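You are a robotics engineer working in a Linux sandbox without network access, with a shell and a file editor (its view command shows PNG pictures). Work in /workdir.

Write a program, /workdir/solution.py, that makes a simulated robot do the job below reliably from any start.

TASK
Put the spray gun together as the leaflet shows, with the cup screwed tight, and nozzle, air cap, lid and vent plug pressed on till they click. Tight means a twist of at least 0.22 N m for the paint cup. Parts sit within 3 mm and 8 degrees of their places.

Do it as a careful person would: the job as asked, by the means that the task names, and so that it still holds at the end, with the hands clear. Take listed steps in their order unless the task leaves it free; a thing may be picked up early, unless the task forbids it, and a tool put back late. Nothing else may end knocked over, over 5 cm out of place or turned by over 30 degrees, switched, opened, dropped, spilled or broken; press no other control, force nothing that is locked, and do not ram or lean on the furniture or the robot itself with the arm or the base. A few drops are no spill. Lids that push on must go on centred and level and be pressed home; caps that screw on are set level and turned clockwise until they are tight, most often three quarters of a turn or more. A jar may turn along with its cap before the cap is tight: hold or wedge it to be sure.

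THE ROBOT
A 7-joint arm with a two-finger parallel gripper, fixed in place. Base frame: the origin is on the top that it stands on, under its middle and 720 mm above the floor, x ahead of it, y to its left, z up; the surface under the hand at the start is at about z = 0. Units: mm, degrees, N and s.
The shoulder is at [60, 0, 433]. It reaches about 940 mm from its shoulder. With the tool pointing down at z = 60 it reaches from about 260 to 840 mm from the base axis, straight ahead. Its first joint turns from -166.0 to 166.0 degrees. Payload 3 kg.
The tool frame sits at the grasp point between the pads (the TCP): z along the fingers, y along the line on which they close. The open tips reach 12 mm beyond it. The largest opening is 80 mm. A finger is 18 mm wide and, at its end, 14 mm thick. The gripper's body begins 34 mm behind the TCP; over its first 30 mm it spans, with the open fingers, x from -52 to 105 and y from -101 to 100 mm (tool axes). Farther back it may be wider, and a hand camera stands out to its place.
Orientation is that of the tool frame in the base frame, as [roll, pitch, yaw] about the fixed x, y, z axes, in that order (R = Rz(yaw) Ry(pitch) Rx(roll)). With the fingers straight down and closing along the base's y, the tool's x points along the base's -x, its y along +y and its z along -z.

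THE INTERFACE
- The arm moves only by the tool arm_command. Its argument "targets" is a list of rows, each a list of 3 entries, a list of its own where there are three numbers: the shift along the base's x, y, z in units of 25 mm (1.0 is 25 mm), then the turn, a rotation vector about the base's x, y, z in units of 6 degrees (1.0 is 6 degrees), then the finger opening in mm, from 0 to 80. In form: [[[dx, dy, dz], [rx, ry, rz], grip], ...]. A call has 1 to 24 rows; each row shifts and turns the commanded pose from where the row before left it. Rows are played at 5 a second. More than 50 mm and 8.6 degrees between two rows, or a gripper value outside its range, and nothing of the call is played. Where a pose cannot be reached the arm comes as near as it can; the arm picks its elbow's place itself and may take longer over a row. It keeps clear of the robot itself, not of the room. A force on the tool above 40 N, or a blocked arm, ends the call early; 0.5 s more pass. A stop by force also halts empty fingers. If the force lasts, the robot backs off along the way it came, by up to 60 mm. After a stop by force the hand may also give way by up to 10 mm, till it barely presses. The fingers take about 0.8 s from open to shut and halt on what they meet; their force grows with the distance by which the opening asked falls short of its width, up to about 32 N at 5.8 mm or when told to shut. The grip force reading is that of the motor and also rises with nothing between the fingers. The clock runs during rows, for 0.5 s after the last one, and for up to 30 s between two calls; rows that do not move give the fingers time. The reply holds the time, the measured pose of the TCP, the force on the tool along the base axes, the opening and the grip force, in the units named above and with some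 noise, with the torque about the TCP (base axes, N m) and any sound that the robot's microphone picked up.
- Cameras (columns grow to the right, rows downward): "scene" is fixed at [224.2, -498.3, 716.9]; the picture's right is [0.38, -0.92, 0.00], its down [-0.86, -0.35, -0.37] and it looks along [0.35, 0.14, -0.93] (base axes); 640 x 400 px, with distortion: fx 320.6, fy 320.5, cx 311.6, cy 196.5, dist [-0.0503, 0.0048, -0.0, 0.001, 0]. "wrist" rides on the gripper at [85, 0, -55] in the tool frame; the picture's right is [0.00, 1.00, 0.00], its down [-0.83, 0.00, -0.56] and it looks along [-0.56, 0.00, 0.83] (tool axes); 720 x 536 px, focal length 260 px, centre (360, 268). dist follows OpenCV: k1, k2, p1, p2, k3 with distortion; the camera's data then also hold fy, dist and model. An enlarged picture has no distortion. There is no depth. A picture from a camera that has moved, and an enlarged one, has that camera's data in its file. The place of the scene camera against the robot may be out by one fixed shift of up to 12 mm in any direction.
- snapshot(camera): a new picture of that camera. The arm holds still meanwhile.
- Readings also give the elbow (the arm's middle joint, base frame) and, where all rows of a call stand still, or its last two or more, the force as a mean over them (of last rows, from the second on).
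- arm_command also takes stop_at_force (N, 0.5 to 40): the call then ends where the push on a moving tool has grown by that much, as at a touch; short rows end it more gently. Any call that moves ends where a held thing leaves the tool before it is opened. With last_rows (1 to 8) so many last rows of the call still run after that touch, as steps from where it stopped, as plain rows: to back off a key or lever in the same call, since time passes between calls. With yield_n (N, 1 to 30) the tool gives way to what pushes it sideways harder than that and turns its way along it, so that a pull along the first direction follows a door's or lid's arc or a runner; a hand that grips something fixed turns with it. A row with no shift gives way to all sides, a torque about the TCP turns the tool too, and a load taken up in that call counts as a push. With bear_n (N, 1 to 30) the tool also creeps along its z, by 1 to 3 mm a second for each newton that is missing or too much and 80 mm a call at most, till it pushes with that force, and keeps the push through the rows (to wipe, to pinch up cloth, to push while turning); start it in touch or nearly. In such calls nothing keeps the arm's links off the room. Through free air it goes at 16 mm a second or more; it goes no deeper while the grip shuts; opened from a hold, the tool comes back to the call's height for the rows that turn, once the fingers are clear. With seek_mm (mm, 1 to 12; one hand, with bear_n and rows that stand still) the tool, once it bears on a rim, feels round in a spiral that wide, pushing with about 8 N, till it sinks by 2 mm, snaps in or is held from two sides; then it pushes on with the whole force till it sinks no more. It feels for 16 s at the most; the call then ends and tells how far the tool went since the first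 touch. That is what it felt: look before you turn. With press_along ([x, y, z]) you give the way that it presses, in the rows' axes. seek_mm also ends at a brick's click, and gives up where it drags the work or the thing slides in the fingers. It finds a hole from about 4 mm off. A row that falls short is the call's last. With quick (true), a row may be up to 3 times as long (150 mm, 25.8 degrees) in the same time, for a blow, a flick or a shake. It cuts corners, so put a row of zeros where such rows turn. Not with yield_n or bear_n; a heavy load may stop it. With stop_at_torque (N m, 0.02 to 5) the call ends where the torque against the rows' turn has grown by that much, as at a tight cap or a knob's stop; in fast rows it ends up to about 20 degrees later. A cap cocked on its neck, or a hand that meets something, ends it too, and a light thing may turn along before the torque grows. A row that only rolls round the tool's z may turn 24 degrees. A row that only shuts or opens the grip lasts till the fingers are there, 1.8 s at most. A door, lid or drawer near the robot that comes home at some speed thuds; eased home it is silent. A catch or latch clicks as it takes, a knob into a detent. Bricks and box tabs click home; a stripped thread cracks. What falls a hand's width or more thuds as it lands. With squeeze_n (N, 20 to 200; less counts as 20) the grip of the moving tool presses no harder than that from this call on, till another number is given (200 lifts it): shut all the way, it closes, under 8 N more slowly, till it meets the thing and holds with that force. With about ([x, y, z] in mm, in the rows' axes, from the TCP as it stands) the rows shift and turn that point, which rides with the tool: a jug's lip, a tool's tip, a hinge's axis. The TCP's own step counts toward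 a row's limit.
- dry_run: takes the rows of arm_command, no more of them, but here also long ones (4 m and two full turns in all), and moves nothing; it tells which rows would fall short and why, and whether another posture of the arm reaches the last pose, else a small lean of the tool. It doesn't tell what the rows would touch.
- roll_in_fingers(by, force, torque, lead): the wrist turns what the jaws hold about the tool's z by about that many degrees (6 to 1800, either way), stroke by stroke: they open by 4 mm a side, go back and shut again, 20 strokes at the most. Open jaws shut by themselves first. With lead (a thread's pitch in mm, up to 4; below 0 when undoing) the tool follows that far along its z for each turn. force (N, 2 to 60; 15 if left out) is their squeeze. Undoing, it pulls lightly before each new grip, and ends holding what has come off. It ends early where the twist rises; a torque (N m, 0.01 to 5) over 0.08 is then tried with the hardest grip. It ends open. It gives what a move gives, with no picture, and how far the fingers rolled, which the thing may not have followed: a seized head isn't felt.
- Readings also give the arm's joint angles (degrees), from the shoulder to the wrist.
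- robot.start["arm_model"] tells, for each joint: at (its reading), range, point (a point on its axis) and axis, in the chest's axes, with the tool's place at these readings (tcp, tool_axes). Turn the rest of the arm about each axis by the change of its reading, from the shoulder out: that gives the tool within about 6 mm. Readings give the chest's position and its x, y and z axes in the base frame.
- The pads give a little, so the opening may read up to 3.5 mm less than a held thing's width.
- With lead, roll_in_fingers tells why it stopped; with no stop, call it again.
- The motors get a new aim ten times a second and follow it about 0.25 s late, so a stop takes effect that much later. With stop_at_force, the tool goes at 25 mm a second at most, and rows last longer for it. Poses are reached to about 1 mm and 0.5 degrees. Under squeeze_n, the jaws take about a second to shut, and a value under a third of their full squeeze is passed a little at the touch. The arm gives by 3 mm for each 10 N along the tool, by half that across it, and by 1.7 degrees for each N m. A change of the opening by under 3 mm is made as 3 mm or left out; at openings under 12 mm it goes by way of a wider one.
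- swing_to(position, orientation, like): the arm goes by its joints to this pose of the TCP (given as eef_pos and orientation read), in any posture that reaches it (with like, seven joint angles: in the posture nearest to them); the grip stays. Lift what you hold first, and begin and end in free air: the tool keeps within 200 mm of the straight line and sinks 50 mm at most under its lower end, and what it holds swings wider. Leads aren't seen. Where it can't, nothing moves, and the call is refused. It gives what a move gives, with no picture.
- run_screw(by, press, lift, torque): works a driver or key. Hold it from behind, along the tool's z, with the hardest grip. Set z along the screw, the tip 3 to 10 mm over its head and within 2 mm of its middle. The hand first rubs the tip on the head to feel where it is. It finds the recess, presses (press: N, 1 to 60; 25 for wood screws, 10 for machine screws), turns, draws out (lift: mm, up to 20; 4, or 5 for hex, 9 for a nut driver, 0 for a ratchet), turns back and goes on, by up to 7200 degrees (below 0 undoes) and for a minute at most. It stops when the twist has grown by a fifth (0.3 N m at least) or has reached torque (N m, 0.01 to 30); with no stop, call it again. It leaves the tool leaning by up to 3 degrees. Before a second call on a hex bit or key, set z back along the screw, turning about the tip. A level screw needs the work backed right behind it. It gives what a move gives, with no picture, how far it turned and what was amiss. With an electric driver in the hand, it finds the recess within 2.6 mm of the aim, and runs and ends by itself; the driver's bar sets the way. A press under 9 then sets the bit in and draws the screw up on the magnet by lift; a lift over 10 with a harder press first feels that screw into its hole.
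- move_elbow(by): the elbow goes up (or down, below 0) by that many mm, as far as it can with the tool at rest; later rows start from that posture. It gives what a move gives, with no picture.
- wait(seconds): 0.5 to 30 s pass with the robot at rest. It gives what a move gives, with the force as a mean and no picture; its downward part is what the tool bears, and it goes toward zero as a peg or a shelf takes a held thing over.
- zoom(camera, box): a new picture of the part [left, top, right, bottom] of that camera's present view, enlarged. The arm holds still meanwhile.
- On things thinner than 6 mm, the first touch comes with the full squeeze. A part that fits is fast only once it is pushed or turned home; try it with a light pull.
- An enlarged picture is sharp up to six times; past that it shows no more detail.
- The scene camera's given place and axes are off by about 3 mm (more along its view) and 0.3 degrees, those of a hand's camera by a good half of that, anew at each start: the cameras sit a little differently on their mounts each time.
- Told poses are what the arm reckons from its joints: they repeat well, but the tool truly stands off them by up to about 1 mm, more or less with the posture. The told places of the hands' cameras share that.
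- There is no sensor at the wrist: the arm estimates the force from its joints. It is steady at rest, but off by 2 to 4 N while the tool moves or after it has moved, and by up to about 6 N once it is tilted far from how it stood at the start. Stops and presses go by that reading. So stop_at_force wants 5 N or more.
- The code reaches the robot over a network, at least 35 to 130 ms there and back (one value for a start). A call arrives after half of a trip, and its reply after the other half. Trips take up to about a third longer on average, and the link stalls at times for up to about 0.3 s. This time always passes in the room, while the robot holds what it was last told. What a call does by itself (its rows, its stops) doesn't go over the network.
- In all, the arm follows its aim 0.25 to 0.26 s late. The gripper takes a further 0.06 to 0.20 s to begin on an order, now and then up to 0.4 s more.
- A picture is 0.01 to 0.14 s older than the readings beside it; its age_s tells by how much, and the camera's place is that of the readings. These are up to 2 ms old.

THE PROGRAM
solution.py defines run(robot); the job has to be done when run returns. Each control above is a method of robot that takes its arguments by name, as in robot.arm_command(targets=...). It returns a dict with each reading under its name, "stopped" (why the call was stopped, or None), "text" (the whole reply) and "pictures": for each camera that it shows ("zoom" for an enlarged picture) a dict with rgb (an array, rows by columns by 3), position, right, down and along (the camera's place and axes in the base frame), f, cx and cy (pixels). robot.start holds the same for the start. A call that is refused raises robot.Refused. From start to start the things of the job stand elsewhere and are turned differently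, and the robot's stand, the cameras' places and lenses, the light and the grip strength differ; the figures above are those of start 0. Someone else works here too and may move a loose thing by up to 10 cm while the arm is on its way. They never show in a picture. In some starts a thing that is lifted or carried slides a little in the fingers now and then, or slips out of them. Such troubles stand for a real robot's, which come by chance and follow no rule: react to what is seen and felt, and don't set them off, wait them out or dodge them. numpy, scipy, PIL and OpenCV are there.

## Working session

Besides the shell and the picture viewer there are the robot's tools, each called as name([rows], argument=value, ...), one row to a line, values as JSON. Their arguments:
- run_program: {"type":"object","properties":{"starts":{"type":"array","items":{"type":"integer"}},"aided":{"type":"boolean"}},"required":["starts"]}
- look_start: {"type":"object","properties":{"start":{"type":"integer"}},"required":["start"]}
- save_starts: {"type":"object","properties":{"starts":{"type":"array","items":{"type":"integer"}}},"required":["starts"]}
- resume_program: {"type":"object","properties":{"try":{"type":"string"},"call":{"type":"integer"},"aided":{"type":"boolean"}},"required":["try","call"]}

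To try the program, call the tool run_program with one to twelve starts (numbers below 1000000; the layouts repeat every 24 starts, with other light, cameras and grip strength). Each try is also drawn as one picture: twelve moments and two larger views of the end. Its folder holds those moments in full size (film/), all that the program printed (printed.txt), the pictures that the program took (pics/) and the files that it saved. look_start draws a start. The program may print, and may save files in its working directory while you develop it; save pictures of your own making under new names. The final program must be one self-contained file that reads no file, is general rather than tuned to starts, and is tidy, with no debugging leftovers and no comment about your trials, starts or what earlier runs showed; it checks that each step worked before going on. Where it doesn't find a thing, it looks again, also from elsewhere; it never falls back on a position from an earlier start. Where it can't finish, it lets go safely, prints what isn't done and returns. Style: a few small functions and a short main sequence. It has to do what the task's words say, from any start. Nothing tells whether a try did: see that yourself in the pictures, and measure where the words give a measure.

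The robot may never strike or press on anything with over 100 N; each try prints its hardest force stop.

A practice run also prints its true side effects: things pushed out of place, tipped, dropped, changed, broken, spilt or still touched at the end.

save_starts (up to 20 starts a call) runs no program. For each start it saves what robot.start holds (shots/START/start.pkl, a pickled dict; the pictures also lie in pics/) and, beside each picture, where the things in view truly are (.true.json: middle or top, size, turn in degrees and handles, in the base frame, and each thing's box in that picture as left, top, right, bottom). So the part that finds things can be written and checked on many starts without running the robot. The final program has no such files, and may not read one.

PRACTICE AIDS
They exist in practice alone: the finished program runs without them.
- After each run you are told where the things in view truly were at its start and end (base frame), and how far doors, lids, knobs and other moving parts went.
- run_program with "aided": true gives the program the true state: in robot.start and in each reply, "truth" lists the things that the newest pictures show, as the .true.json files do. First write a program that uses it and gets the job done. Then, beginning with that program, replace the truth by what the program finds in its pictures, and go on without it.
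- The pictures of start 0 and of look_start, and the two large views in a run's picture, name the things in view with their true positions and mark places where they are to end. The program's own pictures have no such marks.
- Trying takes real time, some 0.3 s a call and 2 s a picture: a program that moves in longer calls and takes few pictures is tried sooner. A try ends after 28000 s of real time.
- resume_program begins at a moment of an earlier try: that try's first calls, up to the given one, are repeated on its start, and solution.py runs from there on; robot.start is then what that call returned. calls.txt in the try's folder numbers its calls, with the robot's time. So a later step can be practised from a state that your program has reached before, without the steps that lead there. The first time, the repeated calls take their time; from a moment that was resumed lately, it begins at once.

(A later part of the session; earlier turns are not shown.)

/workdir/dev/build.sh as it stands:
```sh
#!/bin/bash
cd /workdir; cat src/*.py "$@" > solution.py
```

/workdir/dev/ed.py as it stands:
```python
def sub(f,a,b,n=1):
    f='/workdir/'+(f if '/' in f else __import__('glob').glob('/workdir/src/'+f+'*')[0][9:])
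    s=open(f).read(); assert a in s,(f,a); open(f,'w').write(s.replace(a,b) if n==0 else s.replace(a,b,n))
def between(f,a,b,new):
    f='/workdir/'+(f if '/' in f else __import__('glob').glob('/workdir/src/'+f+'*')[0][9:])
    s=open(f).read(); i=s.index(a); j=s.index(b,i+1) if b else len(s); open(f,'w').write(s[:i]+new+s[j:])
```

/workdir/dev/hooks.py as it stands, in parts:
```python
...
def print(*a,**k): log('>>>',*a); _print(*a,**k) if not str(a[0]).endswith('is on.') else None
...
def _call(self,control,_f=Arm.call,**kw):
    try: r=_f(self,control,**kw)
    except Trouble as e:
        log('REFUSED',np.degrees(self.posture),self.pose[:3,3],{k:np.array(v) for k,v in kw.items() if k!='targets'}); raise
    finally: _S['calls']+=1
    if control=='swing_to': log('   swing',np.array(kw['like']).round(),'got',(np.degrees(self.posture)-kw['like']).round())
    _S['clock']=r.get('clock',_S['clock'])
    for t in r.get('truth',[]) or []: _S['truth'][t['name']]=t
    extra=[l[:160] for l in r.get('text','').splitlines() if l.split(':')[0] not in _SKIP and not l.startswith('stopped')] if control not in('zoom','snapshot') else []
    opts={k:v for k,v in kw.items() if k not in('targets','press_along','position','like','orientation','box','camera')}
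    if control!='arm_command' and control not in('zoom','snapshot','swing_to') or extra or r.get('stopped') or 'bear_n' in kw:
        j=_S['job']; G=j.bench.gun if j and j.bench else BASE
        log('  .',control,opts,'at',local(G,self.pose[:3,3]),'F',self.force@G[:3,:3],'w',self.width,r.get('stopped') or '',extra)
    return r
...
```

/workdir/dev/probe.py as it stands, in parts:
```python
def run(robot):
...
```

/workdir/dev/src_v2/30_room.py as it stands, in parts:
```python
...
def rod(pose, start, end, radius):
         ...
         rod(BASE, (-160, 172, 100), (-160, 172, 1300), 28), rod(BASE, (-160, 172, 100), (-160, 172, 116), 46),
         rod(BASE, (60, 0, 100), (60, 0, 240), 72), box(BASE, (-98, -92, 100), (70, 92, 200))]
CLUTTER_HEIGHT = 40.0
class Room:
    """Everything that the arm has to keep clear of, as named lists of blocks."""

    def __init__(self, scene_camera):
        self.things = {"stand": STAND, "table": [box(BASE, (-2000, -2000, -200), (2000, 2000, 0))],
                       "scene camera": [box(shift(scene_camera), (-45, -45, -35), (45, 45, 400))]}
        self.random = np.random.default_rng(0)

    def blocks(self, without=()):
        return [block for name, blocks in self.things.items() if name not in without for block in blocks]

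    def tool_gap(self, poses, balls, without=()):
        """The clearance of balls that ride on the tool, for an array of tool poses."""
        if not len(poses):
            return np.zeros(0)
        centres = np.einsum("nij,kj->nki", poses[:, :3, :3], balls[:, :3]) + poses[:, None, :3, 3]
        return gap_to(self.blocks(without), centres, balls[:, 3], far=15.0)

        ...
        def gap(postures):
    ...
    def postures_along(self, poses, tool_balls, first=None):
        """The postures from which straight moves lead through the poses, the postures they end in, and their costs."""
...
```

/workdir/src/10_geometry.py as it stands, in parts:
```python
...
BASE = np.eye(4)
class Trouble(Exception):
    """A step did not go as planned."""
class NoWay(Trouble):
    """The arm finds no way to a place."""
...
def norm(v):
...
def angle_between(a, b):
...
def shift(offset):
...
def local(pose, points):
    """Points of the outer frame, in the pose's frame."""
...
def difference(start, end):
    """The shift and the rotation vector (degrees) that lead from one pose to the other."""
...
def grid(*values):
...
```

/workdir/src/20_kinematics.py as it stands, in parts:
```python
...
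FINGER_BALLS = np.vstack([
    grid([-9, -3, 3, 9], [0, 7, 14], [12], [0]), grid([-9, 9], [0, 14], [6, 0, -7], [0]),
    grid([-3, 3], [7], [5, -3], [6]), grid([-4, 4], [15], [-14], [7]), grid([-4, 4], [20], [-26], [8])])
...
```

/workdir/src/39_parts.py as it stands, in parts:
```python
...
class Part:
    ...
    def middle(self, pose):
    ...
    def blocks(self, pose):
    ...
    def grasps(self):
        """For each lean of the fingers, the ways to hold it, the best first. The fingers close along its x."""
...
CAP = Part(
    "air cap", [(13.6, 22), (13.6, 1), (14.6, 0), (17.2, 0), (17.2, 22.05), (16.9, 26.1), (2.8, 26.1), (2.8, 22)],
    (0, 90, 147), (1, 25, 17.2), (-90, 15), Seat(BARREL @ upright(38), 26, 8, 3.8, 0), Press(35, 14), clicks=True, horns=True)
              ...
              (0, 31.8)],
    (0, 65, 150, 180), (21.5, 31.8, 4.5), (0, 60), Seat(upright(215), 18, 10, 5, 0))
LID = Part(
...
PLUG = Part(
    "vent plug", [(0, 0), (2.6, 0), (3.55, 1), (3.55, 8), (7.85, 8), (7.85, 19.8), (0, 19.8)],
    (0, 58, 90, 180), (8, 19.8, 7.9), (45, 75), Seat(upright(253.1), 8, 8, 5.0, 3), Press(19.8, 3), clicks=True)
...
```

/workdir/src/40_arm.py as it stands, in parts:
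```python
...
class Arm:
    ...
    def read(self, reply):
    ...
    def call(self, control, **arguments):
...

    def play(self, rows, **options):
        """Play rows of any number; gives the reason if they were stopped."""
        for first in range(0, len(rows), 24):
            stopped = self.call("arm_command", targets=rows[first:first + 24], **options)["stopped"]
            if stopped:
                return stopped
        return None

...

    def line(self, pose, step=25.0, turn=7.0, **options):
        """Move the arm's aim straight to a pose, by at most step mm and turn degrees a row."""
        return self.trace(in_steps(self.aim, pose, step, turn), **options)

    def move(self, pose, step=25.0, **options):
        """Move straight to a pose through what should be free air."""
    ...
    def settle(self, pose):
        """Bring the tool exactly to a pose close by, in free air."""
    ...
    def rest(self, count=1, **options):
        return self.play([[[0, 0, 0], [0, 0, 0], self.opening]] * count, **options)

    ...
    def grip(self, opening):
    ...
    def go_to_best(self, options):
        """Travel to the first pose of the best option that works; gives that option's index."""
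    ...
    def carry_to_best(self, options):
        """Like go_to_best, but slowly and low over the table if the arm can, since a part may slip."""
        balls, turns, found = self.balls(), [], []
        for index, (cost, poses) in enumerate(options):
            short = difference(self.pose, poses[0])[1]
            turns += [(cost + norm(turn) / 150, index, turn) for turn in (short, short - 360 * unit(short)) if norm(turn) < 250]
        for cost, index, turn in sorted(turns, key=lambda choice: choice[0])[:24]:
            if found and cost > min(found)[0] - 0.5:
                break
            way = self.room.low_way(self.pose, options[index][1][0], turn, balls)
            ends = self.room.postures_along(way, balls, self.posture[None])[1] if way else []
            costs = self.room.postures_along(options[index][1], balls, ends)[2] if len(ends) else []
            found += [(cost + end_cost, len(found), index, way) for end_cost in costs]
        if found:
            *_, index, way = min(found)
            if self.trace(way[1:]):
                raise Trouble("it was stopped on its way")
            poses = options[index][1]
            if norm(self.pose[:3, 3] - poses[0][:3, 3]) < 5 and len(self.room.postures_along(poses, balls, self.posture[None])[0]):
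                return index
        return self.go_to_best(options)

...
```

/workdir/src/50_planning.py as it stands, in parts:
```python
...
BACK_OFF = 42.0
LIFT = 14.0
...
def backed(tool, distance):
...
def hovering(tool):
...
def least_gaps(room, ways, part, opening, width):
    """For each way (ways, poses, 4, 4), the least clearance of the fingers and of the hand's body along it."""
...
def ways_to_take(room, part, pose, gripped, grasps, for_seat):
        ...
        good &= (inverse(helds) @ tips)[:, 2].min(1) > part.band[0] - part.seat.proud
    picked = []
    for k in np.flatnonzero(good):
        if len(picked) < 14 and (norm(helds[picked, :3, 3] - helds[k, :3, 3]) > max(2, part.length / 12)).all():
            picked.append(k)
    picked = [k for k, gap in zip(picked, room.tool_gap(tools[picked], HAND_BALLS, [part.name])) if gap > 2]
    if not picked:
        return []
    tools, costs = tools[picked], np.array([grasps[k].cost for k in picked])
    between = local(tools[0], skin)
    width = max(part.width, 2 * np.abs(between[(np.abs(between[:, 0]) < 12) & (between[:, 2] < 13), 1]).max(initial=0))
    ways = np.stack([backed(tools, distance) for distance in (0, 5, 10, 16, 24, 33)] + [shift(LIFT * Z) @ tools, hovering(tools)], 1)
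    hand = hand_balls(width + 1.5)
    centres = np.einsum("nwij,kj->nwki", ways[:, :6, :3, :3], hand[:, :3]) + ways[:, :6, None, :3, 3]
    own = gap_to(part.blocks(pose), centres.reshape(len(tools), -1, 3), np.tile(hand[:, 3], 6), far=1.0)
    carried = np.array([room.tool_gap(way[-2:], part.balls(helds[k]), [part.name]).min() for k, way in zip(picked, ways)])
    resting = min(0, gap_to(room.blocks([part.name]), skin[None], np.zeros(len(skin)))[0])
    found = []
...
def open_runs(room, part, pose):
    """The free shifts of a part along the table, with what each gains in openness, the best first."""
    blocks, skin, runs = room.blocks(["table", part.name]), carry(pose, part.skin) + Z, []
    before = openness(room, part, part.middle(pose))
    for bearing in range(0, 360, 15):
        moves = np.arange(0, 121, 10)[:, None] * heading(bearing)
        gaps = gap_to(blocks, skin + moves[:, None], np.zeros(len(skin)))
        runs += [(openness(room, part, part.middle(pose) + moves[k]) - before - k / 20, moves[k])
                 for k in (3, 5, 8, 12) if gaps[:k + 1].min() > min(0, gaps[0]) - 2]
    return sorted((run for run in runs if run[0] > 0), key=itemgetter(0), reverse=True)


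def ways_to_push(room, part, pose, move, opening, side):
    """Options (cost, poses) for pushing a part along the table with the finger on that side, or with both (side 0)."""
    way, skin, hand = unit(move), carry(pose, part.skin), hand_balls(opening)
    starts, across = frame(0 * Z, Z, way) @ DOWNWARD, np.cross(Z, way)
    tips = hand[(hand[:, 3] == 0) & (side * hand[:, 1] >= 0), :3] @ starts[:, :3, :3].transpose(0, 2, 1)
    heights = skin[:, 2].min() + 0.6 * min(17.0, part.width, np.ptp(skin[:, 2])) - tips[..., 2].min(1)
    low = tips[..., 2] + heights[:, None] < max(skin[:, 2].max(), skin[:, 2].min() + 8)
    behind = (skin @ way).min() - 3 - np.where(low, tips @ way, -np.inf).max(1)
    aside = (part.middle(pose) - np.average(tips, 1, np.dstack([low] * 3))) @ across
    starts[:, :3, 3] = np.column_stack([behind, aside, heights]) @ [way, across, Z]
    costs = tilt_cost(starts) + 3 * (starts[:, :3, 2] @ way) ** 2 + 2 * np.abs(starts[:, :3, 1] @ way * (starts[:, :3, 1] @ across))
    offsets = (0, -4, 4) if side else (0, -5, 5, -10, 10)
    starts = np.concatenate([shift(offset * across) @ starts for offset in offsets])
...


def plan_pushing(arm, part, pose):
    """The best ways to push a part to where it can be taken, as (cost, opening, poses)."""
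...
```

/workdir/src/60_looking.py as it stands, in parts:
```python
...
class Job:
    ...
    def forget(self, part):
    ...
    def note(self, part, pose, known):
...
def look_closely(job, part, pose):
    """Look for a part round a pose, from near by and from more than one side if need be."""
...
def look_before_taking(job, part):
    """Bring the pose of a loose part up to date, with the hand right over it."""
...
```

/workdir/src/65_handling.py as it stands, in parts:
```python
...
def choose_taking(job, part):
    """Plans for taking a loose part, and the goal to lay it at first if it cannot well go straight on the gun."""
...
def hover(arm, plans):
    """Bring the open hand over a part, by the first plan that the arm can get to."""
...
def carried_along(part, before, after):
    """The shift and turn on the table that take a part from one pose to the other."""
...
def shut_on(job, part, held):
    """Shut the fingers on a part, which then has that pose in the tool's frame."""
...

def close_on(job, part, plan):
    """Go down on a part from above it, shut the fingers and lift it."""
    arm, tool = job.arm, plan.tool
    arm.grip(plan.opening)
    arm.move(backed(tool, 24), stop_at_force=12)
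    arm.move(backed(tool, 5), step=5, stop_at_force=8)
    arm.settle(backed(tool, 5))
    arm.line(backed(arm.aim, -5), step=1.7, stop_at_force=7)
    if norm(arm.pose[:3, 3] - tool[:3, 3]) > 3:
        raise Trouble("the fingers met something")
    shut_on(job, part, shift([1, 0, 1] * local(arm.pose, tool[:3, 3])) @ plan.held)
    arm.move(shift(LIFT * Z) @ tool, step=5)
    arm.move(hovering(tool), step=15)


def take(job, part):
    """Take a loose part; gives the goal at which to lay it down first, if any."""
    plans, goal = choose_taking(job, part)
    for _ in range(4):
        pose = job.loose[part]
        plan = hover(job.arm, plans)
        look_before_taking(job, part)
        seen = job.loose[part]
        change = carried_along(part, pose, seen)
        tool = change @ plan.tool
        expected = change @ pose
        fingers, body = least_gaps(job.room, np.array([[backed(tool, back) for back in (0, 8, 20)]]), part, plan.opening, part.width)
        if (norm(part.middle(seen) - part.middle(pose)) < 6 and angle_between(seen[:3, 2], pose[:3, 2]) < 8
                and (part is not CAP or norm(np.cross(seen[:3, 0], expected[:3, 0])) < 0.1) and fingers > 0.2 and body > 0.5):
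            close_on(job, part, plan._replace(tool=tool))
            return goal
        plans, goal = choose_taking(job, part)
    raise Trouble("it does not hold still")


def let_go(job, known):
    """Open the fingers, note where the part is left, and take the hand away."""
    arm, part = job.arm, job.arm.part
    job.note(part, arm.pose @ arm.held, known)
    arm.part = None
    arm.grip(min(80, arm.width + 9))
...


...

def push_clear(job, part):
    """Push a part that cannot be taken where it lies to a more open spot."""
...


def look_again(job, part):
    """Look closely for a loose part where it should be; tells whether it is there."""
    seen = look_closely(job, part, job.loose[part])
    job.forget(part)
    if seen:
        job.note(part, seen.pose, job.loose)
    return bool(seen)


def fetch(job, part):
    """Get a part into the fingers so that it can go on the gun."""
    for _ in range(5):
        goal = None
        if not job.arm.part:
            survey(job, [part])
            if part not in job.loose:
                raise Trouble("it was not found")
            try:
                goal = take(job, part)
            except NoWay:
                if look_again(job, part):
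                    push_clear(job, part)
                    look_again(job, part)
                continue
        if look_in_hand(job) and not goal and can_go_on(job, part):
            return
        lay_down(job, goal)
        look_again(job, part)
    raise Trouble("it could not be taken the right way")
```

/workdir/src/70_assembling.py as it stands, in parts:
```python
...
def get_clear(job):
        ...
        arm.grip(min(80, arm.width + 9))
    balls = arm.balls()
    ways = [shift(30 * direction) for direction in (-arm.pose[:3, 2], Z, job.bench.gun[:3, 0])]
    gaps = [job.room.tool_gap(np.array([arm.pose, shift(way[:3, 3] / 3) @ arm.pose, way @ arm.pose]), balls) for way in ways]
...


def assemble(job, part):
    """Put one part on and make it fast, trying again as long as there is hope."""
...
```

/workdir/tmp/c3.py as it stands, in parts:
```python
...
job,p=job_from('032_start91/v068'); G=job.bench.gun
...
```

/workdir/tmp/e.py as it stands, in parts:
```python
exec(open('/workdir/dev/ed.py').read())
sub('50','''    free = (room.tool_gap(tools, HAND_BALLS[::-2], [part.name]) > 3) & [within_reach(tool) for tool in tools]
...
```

View /workdir/tmp/a.png

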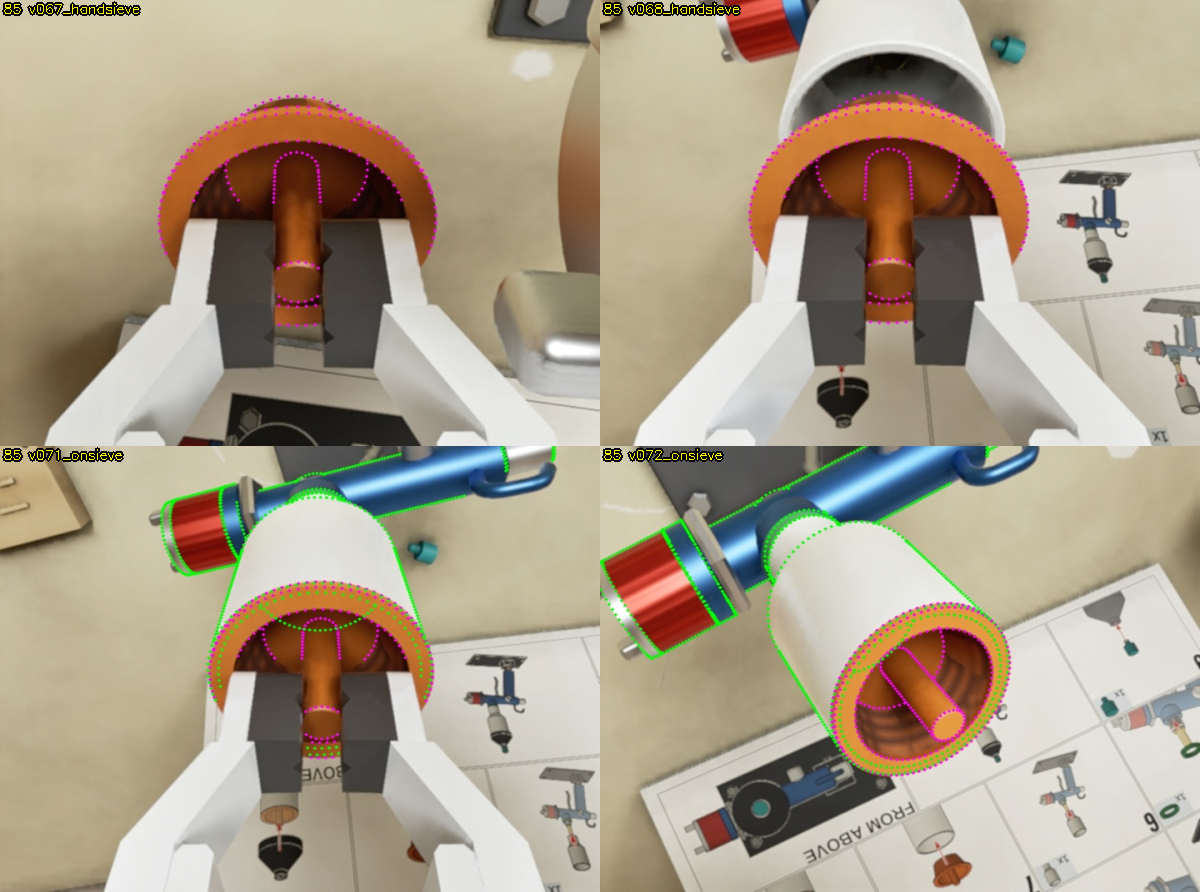

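```bash
cd /workdir; export OMP_NUM_THREADS=1 OPENBLAS_NUM_THREADS=1; cp -r src tmp/src_032; python3 - <<'E'
exec(open('/workdir/dev/ed.py').read())
sub('39',"(21.5, 31.8, 4.5)","(23, 31.8, 4.5)")
sub('20',"grid([-9, -3, 3, 9], [0, 7, 14], [12], [0]), grid([-9, 9], [0, 14], [6, 0, -7], [0]),",
 "grid([-4.5, 0, 4.5], [0, 7, 14], [12], [0]), grid([-9, 9], np.linspace(0, 14, 4), [12, 6, 0, -7], [0]),")
sub('30',"rod(BASE, (60, 0, 100), (60, 0, 240), 72)","rod(BASE, (60, 0, 100), (60, 0, 245), 100)")
sub('30','''    """Everything that the arm has to keep clear of, as named lists of blocks."""''','''    """Everything that the arm has to keep clear of, as named lists of blocks, and the tool poses that did no good."""''')
sub('30',"        self.random = np.random.default_rng(0)\n","        self.failed, self.random = [], np.random.default_rng(0)\n")
sub('30',"    def tool_gap(self,",'''    def reluctance(self, poses):
        """A cost for tool poses that are like those that did no good."""
        costs = np.zeros(len(poses))
        for old in self.failed:
            costs += 4 * np.exp(-np.square((poses - old)[:, :3] / [0.5, 0.5, 0.5, 18]).sum((1, 2)))
        return costs

    def tool_gap(self,''')
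between('40',"    def play(self","    def line(self",'''    def rows_through(self, poses):
        steps = [difference(a, b) for a, b in zip([self.aim, *poses], poses)]
        return [[(move / 25).tolist(), (turn / 6).tolist(), self.opening] for move, turn in steps]

    def can_follow(self, poses):
        """Whether the robot itself finds that it can move straight through the poses."""
        rows = self.rows_through(poses[::-1][::(len(poses) + 23) // 24][::-1])
        return "would fall short" not in self.call("dry_run", targets=rows)

    def trace(self, poses, **options):
        """Move the arm's aim through poses, a row for each; gives the reason if it was stopped."""
        if not self.can_follow(poses):
            raise Trouble("the arm cannot go that way")
        rows, self.aim = self.rows_through(poses), poses[-1]
        for first in range(0, len(rows), 24):
            stopped = self.call("arm_command", targets=rows[first:first + 24], **options)["stopped"]
            if stopped:
                return stopped
        return None

''')
sub('40',"        return self.play([[[0, 0, 0], [0, 0, 0], self.opening]] * count, **options)",'        self.call("arm_command", targets=[[[0, 0, 0], [0, 0, 0], self.opening]] * count, **options)')
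sub('40','''        if found:
            *_, index, way = min(found)
            if self.trace(way[1:]):
                raise Trouble("it was stopped on its way")
            poses = options[index][1]
            if norm(self.pose[:3, 3] - poses[0][:3, 3]) < 5 and len(self.room.postures_along(poses, balls, self.posture[None])[0]):
                return index
        return self.go_to_best(options)''','''        for *_, index, way in sorted(found)[:3]:
            poses = options[index][1]
            if self.can_follow(way[1:] + poses[1:]):
                if self.trace(way[1:]):
                    raise Trouble("it was stopped on its way")
                return index
        return self.go_to_best(options)''')
sub('50',"    tools, costs = tools[picked], np.array([grasps[k].cost for k in picked])\n","    tools = tools[picked]\n    costs = room.reluctance(tools) + [grasps[k].cost for k in picked]\n")
between('50',"    offsets = (0, -4, 4) if side","def plan_pushing",'''    offsets = (0, -3, 3, -6, 6) if side else (0, -5, 5, -10, 10)
    starts = np.concatenate([shift(offset * across) @ starts for offset in offsets])
    costs = np.concatenate([costs + abs(offset) / 12 + abs(side) / 2 for offset in offsets]) + room.reluctance(starts)
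    ways = np.stack([backed(starts, distance) for distance in (BACK_OFF, 20, 8)]
                    + [shift(share ** 2 * move) @ starts for share in np.linspace(0, 1, 9)]
                    + [backed(shift(move) @ starts, BACK_OFF)], 1)
    for step, balls in ((3, hand[::7]), (11, hand[::7]), (3, hand), (5, hand), (2, hand), (1, hand)):
        free = room.tool_gap(ways[:, step], balls, [part.name] * (step > 3)) > 0.5
        ways, costs = ways[free], costs[free]
    ways, costs = ways[np.argsort(costs)[:80]], np.sort(costs)[:80]
    if not len(ways):
        return []
    fingers, body = least_gaps(room, ways, part, opening, opening)
    costs += 2 * np.maximum(0, 1 - fingers / 3) + 3 * np.maximum(0, 1 - body / 12)
    return [(costs[k], list(ways[k, [0, 3, 9, 11, 12]])) for k in np.argsort(costs) if fingers[k] > 0.7 and body[k] > 2][:25]


''')
between('65',"def close_on(","def let_go(",'''def close_on(job, part, plan):
    """Go down on a part from above it, shut the fingers and lift it."""
    arm, tool = job.arm, plan.tool
    arm.grip(plan.opening)
    job.room.failed.append(tool)
    if not arm.can_follow([backed(tool, 24), tool, shift(LIFT * Z) @ tool, hovering(tool)]):
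        raise Trouble("the arm cannot get down to it")
    arm.move(backed(tool, 24), stop_at_force=12)
    arm.move(backed(tool, 5), step=5, stop_at_force=8)
    arm.settle(backed(tool, 5))
    arm.line(backed(arm.aim, -5), step=1.7, stop_at_force=7)
    if norm(arm.pose[:3, 3] - tool[:3, 3]) > 3:
        raise Trouble("the fingers met something")
    shut_on(job, part, shift([1, 0, 1] * local(arm.pose, tool[:3, 3])) @ plan.held)
    job.room.failed.pop()
    arm.move(shift(LIFT * Z) @ tool, step=5)
    arm.move(hovering(tool), step=15)


def take(job, part):
    """Take a loose part; gives the goal at which to lay it down first, if any."""
    plans, goal = choose_taking(job, part)
    for _ in range(4):
        pose = job.loose[part]
        plan = hover(job.arm, plans)
        look_before_taking(job, part)
        seen = job.loose[part]
        change = carried_along(part, pose, seen)
        tool = change @ plan.tool
        expected = change @ pose
        fingers, body = least_gaps(job.room, np.array([[backed(tool, back) for back in (0, 8, 20)]]), part, plan.opening, part.width)
        if (norm(part.middle(seen) - part.middle(pose)) < 6 and angle_between(seen[:3, 2], pose[:3, 2]) < 8
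                and (part is not CAP or norm(np.cross(seen[:3, 0], expected[:3, 0])) < 0.1) and fingers > 0.2 and body > 0.5):
            close_on(job, part, plan._replace(tool=tool))
            return goal
        plans, goal = choose_taking(job, part)
    raise Trouble("it does not hold still")


''')
between('65',"def push_clear(","def fetch(",'''def look_again(job, part):
    """Look closely for a loose part where it should be; tells whether it is there."""
    seen = look_closely(job, part, job.loose[part])
    job.forget(part)
    if seen:
        job.note(part, seen.pose, job.loose)
    return bool(seen)


def push_clear(job, part):
    """Push a part that cannot be taken where it lies to a more open spot."""
    arm, pose = job.arm, job.loose[part]
    pushes = plan_pushing(arm, part, pose)
    if not pushes:
        raise NoWay("there is no way to take it or to push it")
    arm.grip(pushes[0][1])
    options = [(cost, poses) for cost, opening, poses in pushes if opening == arm.opening]
    _, start, _, end, _ = options[arm.go_to_best(options)][1]
    job.room.failed.append(start)
    arm.move(backed(start, 15), stop_at_force=10)
    arm.move(start, step=3, stop_at_force=7)
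    arm.line(end, step=4, stop_at_force=10)
    job.note(part, shift((arm.pose - start)[:3, 3] * [1, 1, 0]) @ pose, job.loose)
    arm.move(backed(arm.pose, BACK_OFF), step=11)
    if look_again(job, part) and norm(part.middle(job.loose[part]) - part.middle(pose)) > 4:
        job.room.failed.pop()


''')
sub('65','''                if look_again(job, part):
                    push_clear(job, part)
                    look_again(job, part)
''','''                if part in job.loose and look_again(job, part):
                    push_clear(job, part)
''')
between('70',"    balls = arm.balls()\n    ways = [shift(30","def assemble(",'''    ways = [np.array([shift(distance * direction) @ arm.pose for distance in (0, 10, 30)])
            for direction in (-arm.pose[:3, 2], Z, job.bench.gun[:3, 0])]
    gaps = [job.room.tool_gap(way, arm.balls()) for way in ways]
    if gaps[0][0] < 12:
        for k in np.argsort([-gap.sum() for gap in gaps])[:2]:
            if arm.can_follow(list(ways[k][1:])):
                arm.line(ways[k][2], step=5, stop_at_force=15)
                return


''')
E
sed -i "s/if control not in('zoom','snapshot') else \[\]/if control not in('zoom','snapshot') else []\n    extra=[l for l in extra if l!='every row is in reach']/; s/control not in('zoom','snapshot','swing_to') or extra/control not in('zoom','snapshot','swing_to','dry_run') or extra/" dev/hooks.py; sed -n '/^def _call/,/^Arm.call/p' dev/hooks.py; cat tmp/t1.py; python3 tmp/c3.py
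```

```text
def _call(self,control,_f=Arm.call,**kw):
    try: r=_f(self,control,**kw)
    except Trouble as e:
        log('REFUSED',np.degrees(self.posture),self.pose[:3,3],{k:np.array(v) for k,v in kw.items() if k!='targets'}); raise
    finally: _S['calls']+=1
    if control=='swing_to': log('   swing',np.array(kw['like']).round(),'got',(np.degrees(self.posture)-kw['like']).round())
    _S['clock']=r.get('clock',_S['clock'])
    for t in r.get('truth',[]) or []: _S['truth'][t['name']]=t
    extra=[l[:160] for l in r.get('text','').splitlines() if l.split(':')[0] not in _SKIP and not l.startswith('stopped')] if control not in('zoom','snapshot') else []
    extra=[l for l in extra if l!='every row is in reach']
    opts={k:v for k,v in kw.items() if k not in('targets','press_along','position','like','orientation','box','camera')}
    if control!='arm_command' and control not in('zoom','snapshot','swing_to','dry_run') or extra or r.get('stopped') or 'bear_n' in kw:
        j=_S['job']; G=j.bench.gun if j and j.bench else BASE
        log('  .',control,opts,'at',local(G,self.pose[:3,3]),'F',self.force@G[:3,:3],'w',self.width,r.get('stopped') or '',extra)
    return r
Arm.call=_call
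exec(open('/workdir/dev/lib.py').read())
def setup(i):
    G=MOUNTS[i][1]; room=Room((224,-498,717)); arm=Arm.__new__(Arm); arm.room=room; arm.posture=np.radians([0,0,0,100,0,80,-45]); arm.width=80; arm.part=None
    bench=Bench(room,G); room.things['leaflet']=leaflet_blocks(LEAF[i]); G=bench.gun
    for p in PARTS: room.things[p.name]=p.blocks(tpose(i,p))
    return G,room,arm,bench
def desc(p,pl,pose):
    lean=np.degrees(np.arctan2(-pl.held[0,2],-pl.held[2,2])); g=pl.tool@pl.held
    return 'c%.1f l%.0f t%.0f o%.0f sk%.0f off%.0f'%(pl.cost,lean,angle_between(pl.tool[:3,2],-Z),pl.opening-p.width,angle_between(g[:3,2],pose[:3,2]),norm(carry(g,Z*sum(p.band[:2])/2)-carry(pose,Z*sum(p.band[:2])/2)))
if __name__=='__main__':
  for i in map(int,sys.argv[1:]):
    G,room,arm,bench=setup(i)
    out=[]; T=time.time()
    for p in PARTS:
        pose=tpose(i,p); t=time.time(); plans=plan_taking(arm,p,pose,seat_goal(p,G@p.seat.pose))
        if not plans or plans[0].cost>6.5:
            o=p.name+' '+(desc(p,plans[0],pose) if plans else 'NONE')
            rest=tilts_for_laying(p,pose)[0]
            plans=plan_taking(arm,p,pose,table_goal(room,bench,p,rest,pose[:3,3]),True)
            o+=' move: '+(desc(p,plans[0],pose) if plans else 'NONE')
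            if not plans:
                _,r2,a2,b2=setup(i); plans=plan_taking(a2,p,pose,table_goal(r2,b2,p,rest,pose[:3,3]),True); o+=' early: '+(desc(p,plans[0],pose) if plans else 'NONE')
            out.append(o+' %.0fs'%(time.time()-t))
        room.things[p.name]=p.blocks(G@p.seat.pose)
    print(i,'%.0fs'%(time.time()-T),' | '.join(out),flush=True)
plug [-340.9   -93.34    7.95] [-0.49  0.87  0.01]
1.9588112831115723
1.5 80 [-360.55 -134.46   24.17] move [ 26.01 -14.95   0.  ] z [-0.77 -0.   -0.64] y [-0.  1. -0.] [array([3.8]), array([4.34])]
2.7 0 [-358.26  -98.38   24.5 ] move [30.    0.06  0.  ] z [-0.67 -0.   -0.74] y [-0.  1. -0.] [array([4.31]), array([2.03])]
4.5 0 [-317.62  -97.65   24.55] move [-28.96  -7.82   0.  ] z [-0.57 -0.   -0.82] y [-0.  1.  0.] [array([3.65]), array([5.06])]
```

```bash
cd /workdir; export OMP_NUM_THREADS=1 OPENBLAS_NUM_THREADS=1; cat >> tmp/c3.py <<'E'
print([(round(g,1),(m@G[:3,:3]).round()[:2].tolist()) for g,m in open_runs(job.room,PLUG,pose)])
E
python3 tmp/c3.py | tail -1; (python3 tmp/t1.py 10 11 14 15 17 > tmp/o1.txt &  python3 tmp/t1.py 19 20 21 4 7 18 22 > tmp/o2.txt; wait); cat tmp/o1.txt tmp/o2.txt; cat tmp/p2.py
```

```text
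[(np.float64(9.2), [116.0, -31.0]), (np.float64(8.7), [104.0, -60.0]), (np.float64(7.7), [120.0, 0.0]), (np.float64(7.3), [85.0, -85.0]), (np.float64(6.6), [77.0, -21.0]), (np.float64(6.0), [69.0, -40.0]), (np.float64(5.6), [60.0, -104.0]), (np.float64(5.2), [80.0, 0.0]), (np.float64(5.2), [57.0, -56.0]), (np.float64(4.1), [48.0, -13.0]), (np.float64(3.7), [43.0, -25.0]), (np.float64(3.4), [40.0, -69.0]), (np.float64(2.8), [50.0, 0.0]), (np.float64(2.8), [35.0, -35.0]), (np.float64(2.3), [25.0, -43.0]), (np.float64(2.2), [26.0, -15.0]), (np.float64(2.0), [21.0, -21.0]), (np.float64(1.7), [31.0, -116.0]), (np.float64(1.7), [15.0, -26.0]), (np.float64(1.6), [29.0, -8.0]), (np.float64(1.5), [21.0, -77.0]), (np.float64(1.4), [13.0, -48.0]), (np.float64(1.1), [8.0, -29.0]), (np.float64(1.0), [30.0, 0.0]), (np.float64(0.8), [0.0, -30.0]), (np.float64(0.8), [-8.0, -29.0]), (np.float64(0.5), [-15.0, -26.0]), (np.float64(0.4), [0.0, -50.0]), (np.float64(0.3), [-21.0, -21.0]), (np.float64(0.1), [-26.0, -15.0]), (np.float64(0.1), [-29.0, -8.0])]
10 21s vent plug NONE move: c16.0 l105 t15 o64 sk75 off28 7s
11 11s seal c6.7 l-45 t45 o12 sk0 off0 move: c6.7 l-38 t38 o12 sk0 off0 3s | cup c7.5 l98 t9 o12 sk0 off0 move: c4.2 l82 t7 o23 sk15 off0 1s | vent plug NONE move: c11.2 l112 t22 o14 sk15 off0 3s
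14 11s seal c8.1 l-45 t45 o12 sk0 off0 move: c8.3 l-45 t45 o12 sk0 off0 5s | vent plug NONE move: c8.5 l112 t22 o14 sk45 off0 3s
15 17s strainer c7.1 l-60 t60 o12 sk0 off0 move: c7.4 l-60 t60 o12 sk0 off0 7s | seal c6.9 l-38 t38 o12 sk0 off0 move: c6.8 l-38 t38 o12 sk0 off0 5s | cup NONE move: c5.7 l82 t7 o30 sk30 off0 2s | vent plug NONE move: c2.2 l98 t7 o12 sk0 off0 1s
17 40s strainer c7.7 l38 t38 o12 sk0 off0 move: c13.9 l30 t30 o69 sk0 off28 21s | vent plug NONE move: c5.7 l45 t45 o16 sk30 off0 1s
19 43s strainer c7.7 l-60 t60 o12 sk0 off0 move: c10.4 l-53 t52 o68 sk0 off28 17s | vent plug NONE move: NONE early: NONE 11s
20 11s seal c6.7 l-37 t38 o12 sk0 off0 move: c6.5 l-30 t30 o12 sk0 off0 4s | vent plug NONE move: c5.6 l90 t0 o16 sk30 off0 2s
21 29s seal c8.6 l-30 t30 o5 sk0 off0 move: c8.2 l-30 t30 o5 sk0 off0 5s | cup c10.1 l90 t30 o5 sk0 off0 move: c3.5 l60 t30 o23 sk15 off0 4s | vent plug NONE move: c9.9 l75 t15 o44 sk60 off15 15s
4 22s strainer c8.8 l-45 t45 o17 sk0 off0 move: c8.6 l-38 t38 o47 sk0 off15 16s
7 10s vent plug c9.5 l67 t23 o12 sk0 off0 move: c5.3 l67 t23 o12 sk0 off0 4s
18 25s seal c7.9 l-30 t30 o12 sk0 off0 move: c7.5 l-30 t30 o12 sk0 off0 5s | cup NONE move: c9.9 l-128 t38 o30 sk30 off0 10s | vent plug c7.6 l-90 t5 o12 sk0 off0 move: c4.8 l82 t9 o12 sk0 off0 3s
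22 8s seal c7.3 l-37 t37 o12 sk0 off0 move: c7.0 l-37 t37 o12 sk0 off0 4s
exec(open('/workdir/tmp/t1.py').read().split("if __name__")[0])
def solve(arm,bench,part,pose,say=print):
    room=arm.room; G=bench.gun
    for rep in range(4):
        room.things[part.name]=part.blocks(pose); arm.width=80; t=time.time()
        d=plan_taking(arm,part,pose,seat_goal(part,G@part.seat.pose))
        if d and d[0].cost<8: return 'p'*rep+'D'
        m=plan_taking(arm,part,pose,table_goal(room,bench,part,tilts_for_laying(part,pose)[0],pose[:3,3]),True)
        if d or m:
            say('   direct',desc(part,d[0],pose) if d else None,'move',desc(part,m[0],pose) if m else None); return 'p'*rep+('m' if m and (not d or m[0].cost<d[0].cost-3) else 'd')
        t1=time.time(); P=plan_pushing(arm,part,pose)
        if not P: say('   no push %.1fs %.1fs'%(t1-t,time.time()-t1)); return 'p'*rep+'X'
        c,o,w=P[0]; say('   push %.1f'%c,o,'move',(w[3]-w[1])[:3,3]@G[:3,:3],'z',w[1][:3,2]@G[:3,:3],'y',w[1][:3,1]@G[:3,:3],'%.1fs %.1fs'%(t1-t,time.time()-t1))
        pose=shift((w[3]-w[1])[:3,3])@pose
    return 'ppppX'
if __name__=='__main__':
    job,p=job_from('031_start82/v067'); print(solve(job.arm,job.bench,PLUG,job.loose[PLUG]))
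    for i,part in ((19,PLUG),):
        G,room,arm,bench=setup(i); pose=tpose(i,part)
        for q in PARTS[:PARTS.index(part)]: room.things[q.name]=q.blocks(G@q.seat.pose)
        print(i,solve(arm,bench,part,pose))
```

```bash
cd /workdir; python3 - <<'E'
exec(open('/workdir/dev/ed.py').read())
sub('50',"for run in runs if run[0] > 0)","for run in runs if run[0] > 0.6)")
E
dev/build.sh dev/hooks.py; python3 -c "import solution"
```

```text
(no output)
```

run_program(starts=[87,91,88,89,90,92], aided=true)

```text
start 87: the program ran to its end; ended at 754 s after 686 calls; force stops 0; side effects: none; picture: runs/034_start87/film.png
truly, at the start (base frame, mm): paint strainer middle [387.0, 149.0, 24.0], turned -13.0 degrees; cup seal middle [191.0, 97.0, 21.0], turned -8.0 degrees; cup sieve middle [576.0, 13.0, 16.0], turned -10.0 degrees; fluid nozzle middle [713.0, 127.0, 28.0], turned 90.0 degrees; air cap middle [790.0, 128.0, 35.0], turned 180.0 degrees; paint cup middle [487.0, 274.0, 24.0], turned -178.0 degrees; cup lid middle [590.0, 265.0, 18.0], turned 15.0 degrees; vent plug middle [493.0, 65.0, 8.0], turned -74.0 degrees
truly, at the end (base frame, mm): cup seal middle [501.0, 148.0, 149.0], turned -15.0 degrees; air cap middle [556.0, 148.0, 125.0], turned -90.0 degrees; paint cup middle [500.0, 148.0, 192.0], turned -134.0 degrees; cup lid middle [500.0, 148.0, 243.0], turned 10.0 degrees; vent plug middle [500.0, 148.0, 263.0], turned -55.0 degrees; spray gun leaflet middle [426.0, 443.0, 133.0], turned -6.0 degrees
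Trouble with the vent plug: a move was stopped: stopped in row 2: the arm was blocked; the commanded pose is now the measured one.
Trouble with the vent plug: a swing was stopped: the arm was blocked; the commanded pose is now the measured one.
Trouble with the vent plug: a swing was stopped: the arm was blocked (forearm on something outside); the commanded pose is now the measured one.
Trouble with the vent plug: a swing was stopped: the arm was blocked; the commanded pose is now the measured one.

start 91: the program ran to its end; ended at 777 s after 688 calls; force stops 0; side effects: none; picture: runs/034_start91/film.png
truly, at the start (base frame, mm): paint strainer middle [394.0, 242.0, 24.0], turned -92.0 degrees; cup seal middle [230.0, 193.0, 29.0], turned 0.0 degrees; cup sieve middle [722.0, 161.0, 16.0], turned 4.0 degrees; fluid nozzle middle [713.0, 227.0, 28.0], turned 90.0 degrees; air cap middle [790.0, 228.0, 35.0], turned 180.0 degrees; paint cup middle [371.0, 372.0, 24.0], turned 118.0 degrees; cup lid middle [619.0, 174.0, 18.0], turned 30.0 degrees; vent plug middle [159.0, 155.0, 8.0], turned -61.0 degrees; spray gun leaflet middle [496.0, 568.0, 133.0], turned -1.0 degrees
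truly, at the end (base frame, mm): cup seal middle [501.0, 248.0, 149.0], turned 6.0 degrees; air cap middle [556.0, 248.0, 125.0], turned -94.0 degrees; paint cup middle [500.0, 248.0, 192.0], turned -50.0 degrees; cup lid middle [500.0, 248.0, 243.0], turned 25.0 degrees; vent plug middle [500.0, 248.0, 263.0], turned 27.0 degrees

start 88: the program ran to its end; ended at 651 s after 619 calls; force stops 0; side effects: none; picture: runs/034_start88/film.png
truly, at the start (base frame, mm): paint strainer middle [643.0, 47.0, 19.0], turned -34.0 degrees; cup seal middle [716.0, 373.0, 29.0], turned -135.0 degrees; cup sieve middle [282.0, 70.0, 16.0], turned 136.0 degrees; fluid nozzle middle [399.0, 7.0, 28.0], turned -45.0 degrees; air cap middle [345.0, -48.0, 35.0], turned 45.0 degrees; paint cup middle [805.0, 260.0, 24.0], turned 96.0 degrees; cup lid middle [521.0, 54.0, 18.0], turned -17.0 degrees; vent plug middle [539.0, 219.0, 8.0], turned 0.0 degrees; spray gun leaflet middle [787.0, -38.0, 133.0], turned -138.0 degrees
truly, at the end (base frame, mm): air cap middle [525.0, 104.0, 125.0], turned 135.0 degrees; paint cup middle [564.0, 143.0, 192.0], turned -135.0 degrees; cup lid middle [564.0, 143.0, 243.0], turned -22.0 degrees; vent plug middle [564.0, 143.0, 263.0], turned 69.0 degrees

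start 89: the program ran to its end; ended at 753 s after 667 calls; force stops 0; side effects: none; picture: runs/034_start89/film.png
truly, at the start (base frame, mm): paint strainer middle [210.0, -390.0, 24.0], turned -62.0 degrees; cup seal middle [-3.0, -273.0, 21.0], turned -26.0 degrees; cup sieve middle [288.0, -575.0, 16.0], turned 165.0 degrees; fluid nozzle middle [382.0, -626.0, 28.0], turned 45.0 degrees; air cap middle [437.0, -680.0, 35.0], turned 135.0 degrees; paint cup middle [27.0, -472.0, 24.0], turned -55.0 degrees; cup lid middle [380.0, -493.0, 18.0], turned -31.0 degrees; vent plug middle [78.0, -179.0, 8.0], turned 159.0 degrees; spray gun leaflet middle [508.0, -377.0, 133.0], turned -51.0 degrees
truly, at the end (base frame, mm): cup seal middle [247.0, -461.0, 149.0], turned -32.0 degrees; air cap middle [285.0, -500.0, 125.0], turned -135.0 degrees; paint cup middle [246.0, -461.0, 192.0], turned -101.0 degrees; cup lid middle [246.0, -461.0, 243.0], turned -36.0 degrees; vent plug middle [246.0, -461.0, 263.0], turned 163.0 degrees; spray gun leaflet middle [508.0, -377.0, 133.0], turned -51.0 degrees

start 90: the program ran to its end; ended at 655 s after 634 calls; force stops 0; side effects: none; picture: runs/034_start90/film.png
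truly, at the start (base frame, mm): paint strainer middle [600.0, 216.0, 19.0], turned -156.0 degrees; cup seal middle [752.0, 474.0, 21.0], turned -126.0 degrees; cup sieve middle [416.0, -54.0, 16.0], turned -115.0 degrees; fluid nozzle middle [364.0, 113.0, 28.0], turned -45.0 degrees; air cap middle [310.0, 58.0, 35.0], turned 45.0 degrees; paint cup middle [467.0, 270.0, 24.0], turned -138.0 degrees; cup lid middle [345.0, 292.0, 18.0], turned -46.0 degrees; vent plug middle [693.0, 297.0, 8.0], turned -59.0 degrees
truly, at the end (base frame, mm): cup seal middle [529.0, 249.0, 149.0], turned -155.0 degrees; air cap middle [490.0, 210.0, 125.0], turned 135.0 degrees; paint cup middle [529.0, 249.0, 192.0], turned -114.0 degrees; cup lid middle [529.0, 249.0, 243.0], turned -41.0 degrees; vent plug middle [529.0, 249.0, 263.0], turned -94.0 degrees; spray gun leaflet middle [760.0, 114.0, 133.0], turned -127.0 degrees

start 92: the program ran to its end; ended at 691 s after 645 calls; force stops 0; side effects: none; picture: runs/034_start92/film.png
truly, at the start (base frame, mm): paint strainer middle [496.0, 234.0, 19.0], turned -9.0 degrees; cup seal middle [191.0, 105.0, 21.0], turned 32.0 degrees; cup sieve middle [886.0, 69.0, 16.0], turned -175.0 degrees; fluid nozzle middle [713.0, 127.0, 28.0], turned 90.0 degrees; air cap middle [790.0, 128.0, 35.0], turned 180.0 degrees; paint cup middle [374.0, 17.0, 24.0], turned -82.0 degrees; cup lid middle [514.0, 20.0, 18.0], turned 146.0 degrees; vent plug middle [321.0, 179.0, 8.0], turned -118.0 degrees
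truly, at the end (base frame, mm): cup seal middle [501.0, 148.0, 149.0], turned 13.0 degrees; air cap middle [556.0, 148.0, 125.0], turned 90.0 degrees; paint cup middle [500.0, 148.0, 192.0], turned -84.0 degrees; cup lid middle [500.0, 148.0, 243.0], turned 141.0 degrees; vent plug middle [500.0, 148.0, 263.0], turned -58.0 degrees
```

```bash
cd /workdir
grep -A60 "lid is on" runs/034_start87/log.txt | grep -v part_sightings | sed 's/  */ /g' | cut -c1-260 | head -70
```

```text
 574 643 >>> The lid is on.
 574 643 survey
 574 643 take vent plug
 574 643 choose_taking vent plug MOVE c2.5 lean 98 tilt 6 open 12 held [13.76 0. 6.43] at [ -8. -83. 8.] 2.3s
 575 643 swing [-20. 36. 11. 126. 5. 15. -99.] got [-1. 0. 1. -0. -1. 0. 1.]
 576 649 swing [ -6. 33. 11. 143. -1. 6. -101.] got [ 1. -0. -1. 0. 1. -1. -1.]
 578 651 best_sighting v072_closeventplug 0.3s
 578 651 look_before_taking [1.34 0.16 0. 0.38 0.11 1.12] 0.78 0.83 err [ 0.85 -0.83 -0.38] v073_preventplug 1.7s
 578 651 close_on vent plug
 602 668 look_in_hand True [ 0.24 -0.65 -0.06 0.01 -1.11 0.08] 0.74 0.77 w 14.4 err [ 0.25 -1.3 -0.64] v074_handventplug 0.6s
 602 668 lay_down
 605 671 carry 8 top 71 [ -22. 37. 11. 139. -10. 10. -123.] off [ 0. 0. -0. -0. 1. 0. -1.]
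 614 678 swing [ -12. 21. 2. 155. -9. -5. -181.] got [ 0. 0. -1. -0. -3. -0. 3.]
 616 682 best_sighting v075_closeventplug 0.3s
 616 682 survey
 616 682 take vent plug
 616 682 choose_taking vent plug direct c3.6 lean 67 tilt 22 open 12 held [13.71 0. 14.29] at [ 0. -200. 8.] 0.5s
 617 682 swing [ 23. 35. -23. 144. 5. -13. -124.] got [ -2. -0. 5. -1. 16. 0. -15.]
 618 685 swing [ 40. 43. -30. 148. 7. -11. -109.] got [ -3. -0. 7. -2. 23. -0. -21.]
 620 687 best_sighting v076_closeventplug 0.3s
 620 687 look_before_taking [-0.34 -0.36 0. 0.07 0.04 0.9 ] 0.84 0.85 err [ 0.95 -1.01 -0.05] v077_preventplug 1.6s
 620 687 close_on vent plug
 624 692 . arm_command {'stop_at_force': 12} at [ -9.12 -185.37 38.3 ] F [ 1. -0.1 -2.7] w 28.1 ['the forearm leant on something, up to 20 N']
 626 693 . arm_command {'stop_at_force': 8} at [ -8.61 -186.17 38. ] F [ 0.8 0.5 -3.1] w 28.1 stopped in row 2: the arm was blocked; the commanded pose is now the measured one ['the forearm leant on something, up to 41 N', 'hardest press of base, trunk or arm 
 626 693 >>> Trouble with the vent plug: a move was stopped: stopped in row 2: the arm was blocked; the commanded pose is now the measured one.
 626 693 get_clear
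 626 693 survey
 626 693 take vent plug
 626 693 choose_taking vent plug direct c7.4 lean 53 tilt 37 open 12 held [10.35 0. 18.7 ] at [ -0. -200. 8.] 1.0s
 627 696 . arm_command {} at [ -8.91 -186.27 38.1 ] F [ 0.7 0.3 -3.1] w 79.9 ['the forearm leant on something, up to 18 N', 'hardest press of base, trunk or arm so far: 33 N']
 628 696 swing [ 63. 57. -40. 149. 15. -14. -97.] got [-30. -10. 19. -5. 14. -1. -31.]
 628 697 . swing_to {} at [ -9.21 -186.87 39.5 ] F [ 1.29 1.5 -2.5 ] w 79.9 the arm was blocked; the commanded pose is now the measured one ['the forearm leant on something, up to 48 N', 'hardest press of base, trunk or arm so far: 33 N']
 628 697 >>> Trouble with the vent plug: a swing was stopped: the arm was blocked; the commanded pose is now the measured one.
 628 697 get_clear
 628 697 survey
 628 697 take vent plug
 628 697 choose_taking vent plug direct c7.4 lean 53 tilt 37 open 12 held [10.35 0. 18.7 ] at [ -0. -200. 8.] 1.0s
 629 697 swing [ 63. 57. -40. 149. 15. -14. -97.] got [-29. -9. 19. -5. 14. -1. -31.]
 629 699 . swing_to {} at [ -10.21 -188.27 39.5 ] F [ 0.3 1. -3.2] w 79.9 the arm was blocked (forearm on something outside); the commanded pose is now the measured one ['the forearm leant on something, up to 16 N', 'hardest press of base, trunk or arm so far:
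 629 699 >>> Trouble with the vent plug: a swing was stopped: the arm was blocked (forearm on something outside); the commanded pose is now the measured one.
 629 699 get_clear
 629 699 survey
 629 699 take vent plug
 629 699 choose_taking vent plug direct c7.4 lean 53 tilt 37 open 12 held [10.35 0. 18.7 ] at [ -0. -200. 8.] 1.0s
 630 699 swing [ 63. 57. -40. 149. 15. -14. -97.] got [-29. -9. 19. -5. 15. -1. -31.]
 630 701 . swing_to {} at [ -11.1 -188.58 39.3 ] F [-0.3 1.1 -3.3] w 79.9 the arm was blocked; the commanded pose is now the measured one ['the forearm leant on something, up to 27 N', 'hardest press of base, trunk or arm so far: 33 N']
 630 701 >>> Trouble with the vent plug: a swing was stopped: the arm was blocked; the commanded pose is now the measured one.
 630 701 get_clear
 630 701 survey
 630 701 take vent plug
 630 701 choose_taking vent plug direct c7.4 lean 53 tilt 37 open 12 held [10.35 0. 18.7 ] at [ -0. -200. 8.] 1.0s
 631 701 swing [ 63. 57. -40. 149. 15. -14. -97.] got [-1. -0. 2. -0. 7. -0. -6.]
 631 704 . swing_to {} at [ -17.47 -170. 64.6 ] F [ 0.3 0.8 -4.2] w 79.9 ['the forearm leant on something, up to 6 N', 'hardest press of base, trunk or arm so far: 33 N']
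 632 704 . arm_command {} at [ -17.47 -170.3 64.2 ] F [-0.2 0.6 -4.5] w 79.9 ['hardest press of base, trunk or arm so far: 33 N']
 633 704 best_sighting v078_closeventplug 0.3s
 633 704 look_before_taking [ 0.07 -0.24 0. -0.16 -0.09 -0.15] 0.87 0.89 err [ 1.04 -1.25 -0.07] v079_preventplug 1.6s
 633 704 close_on vent plug
```

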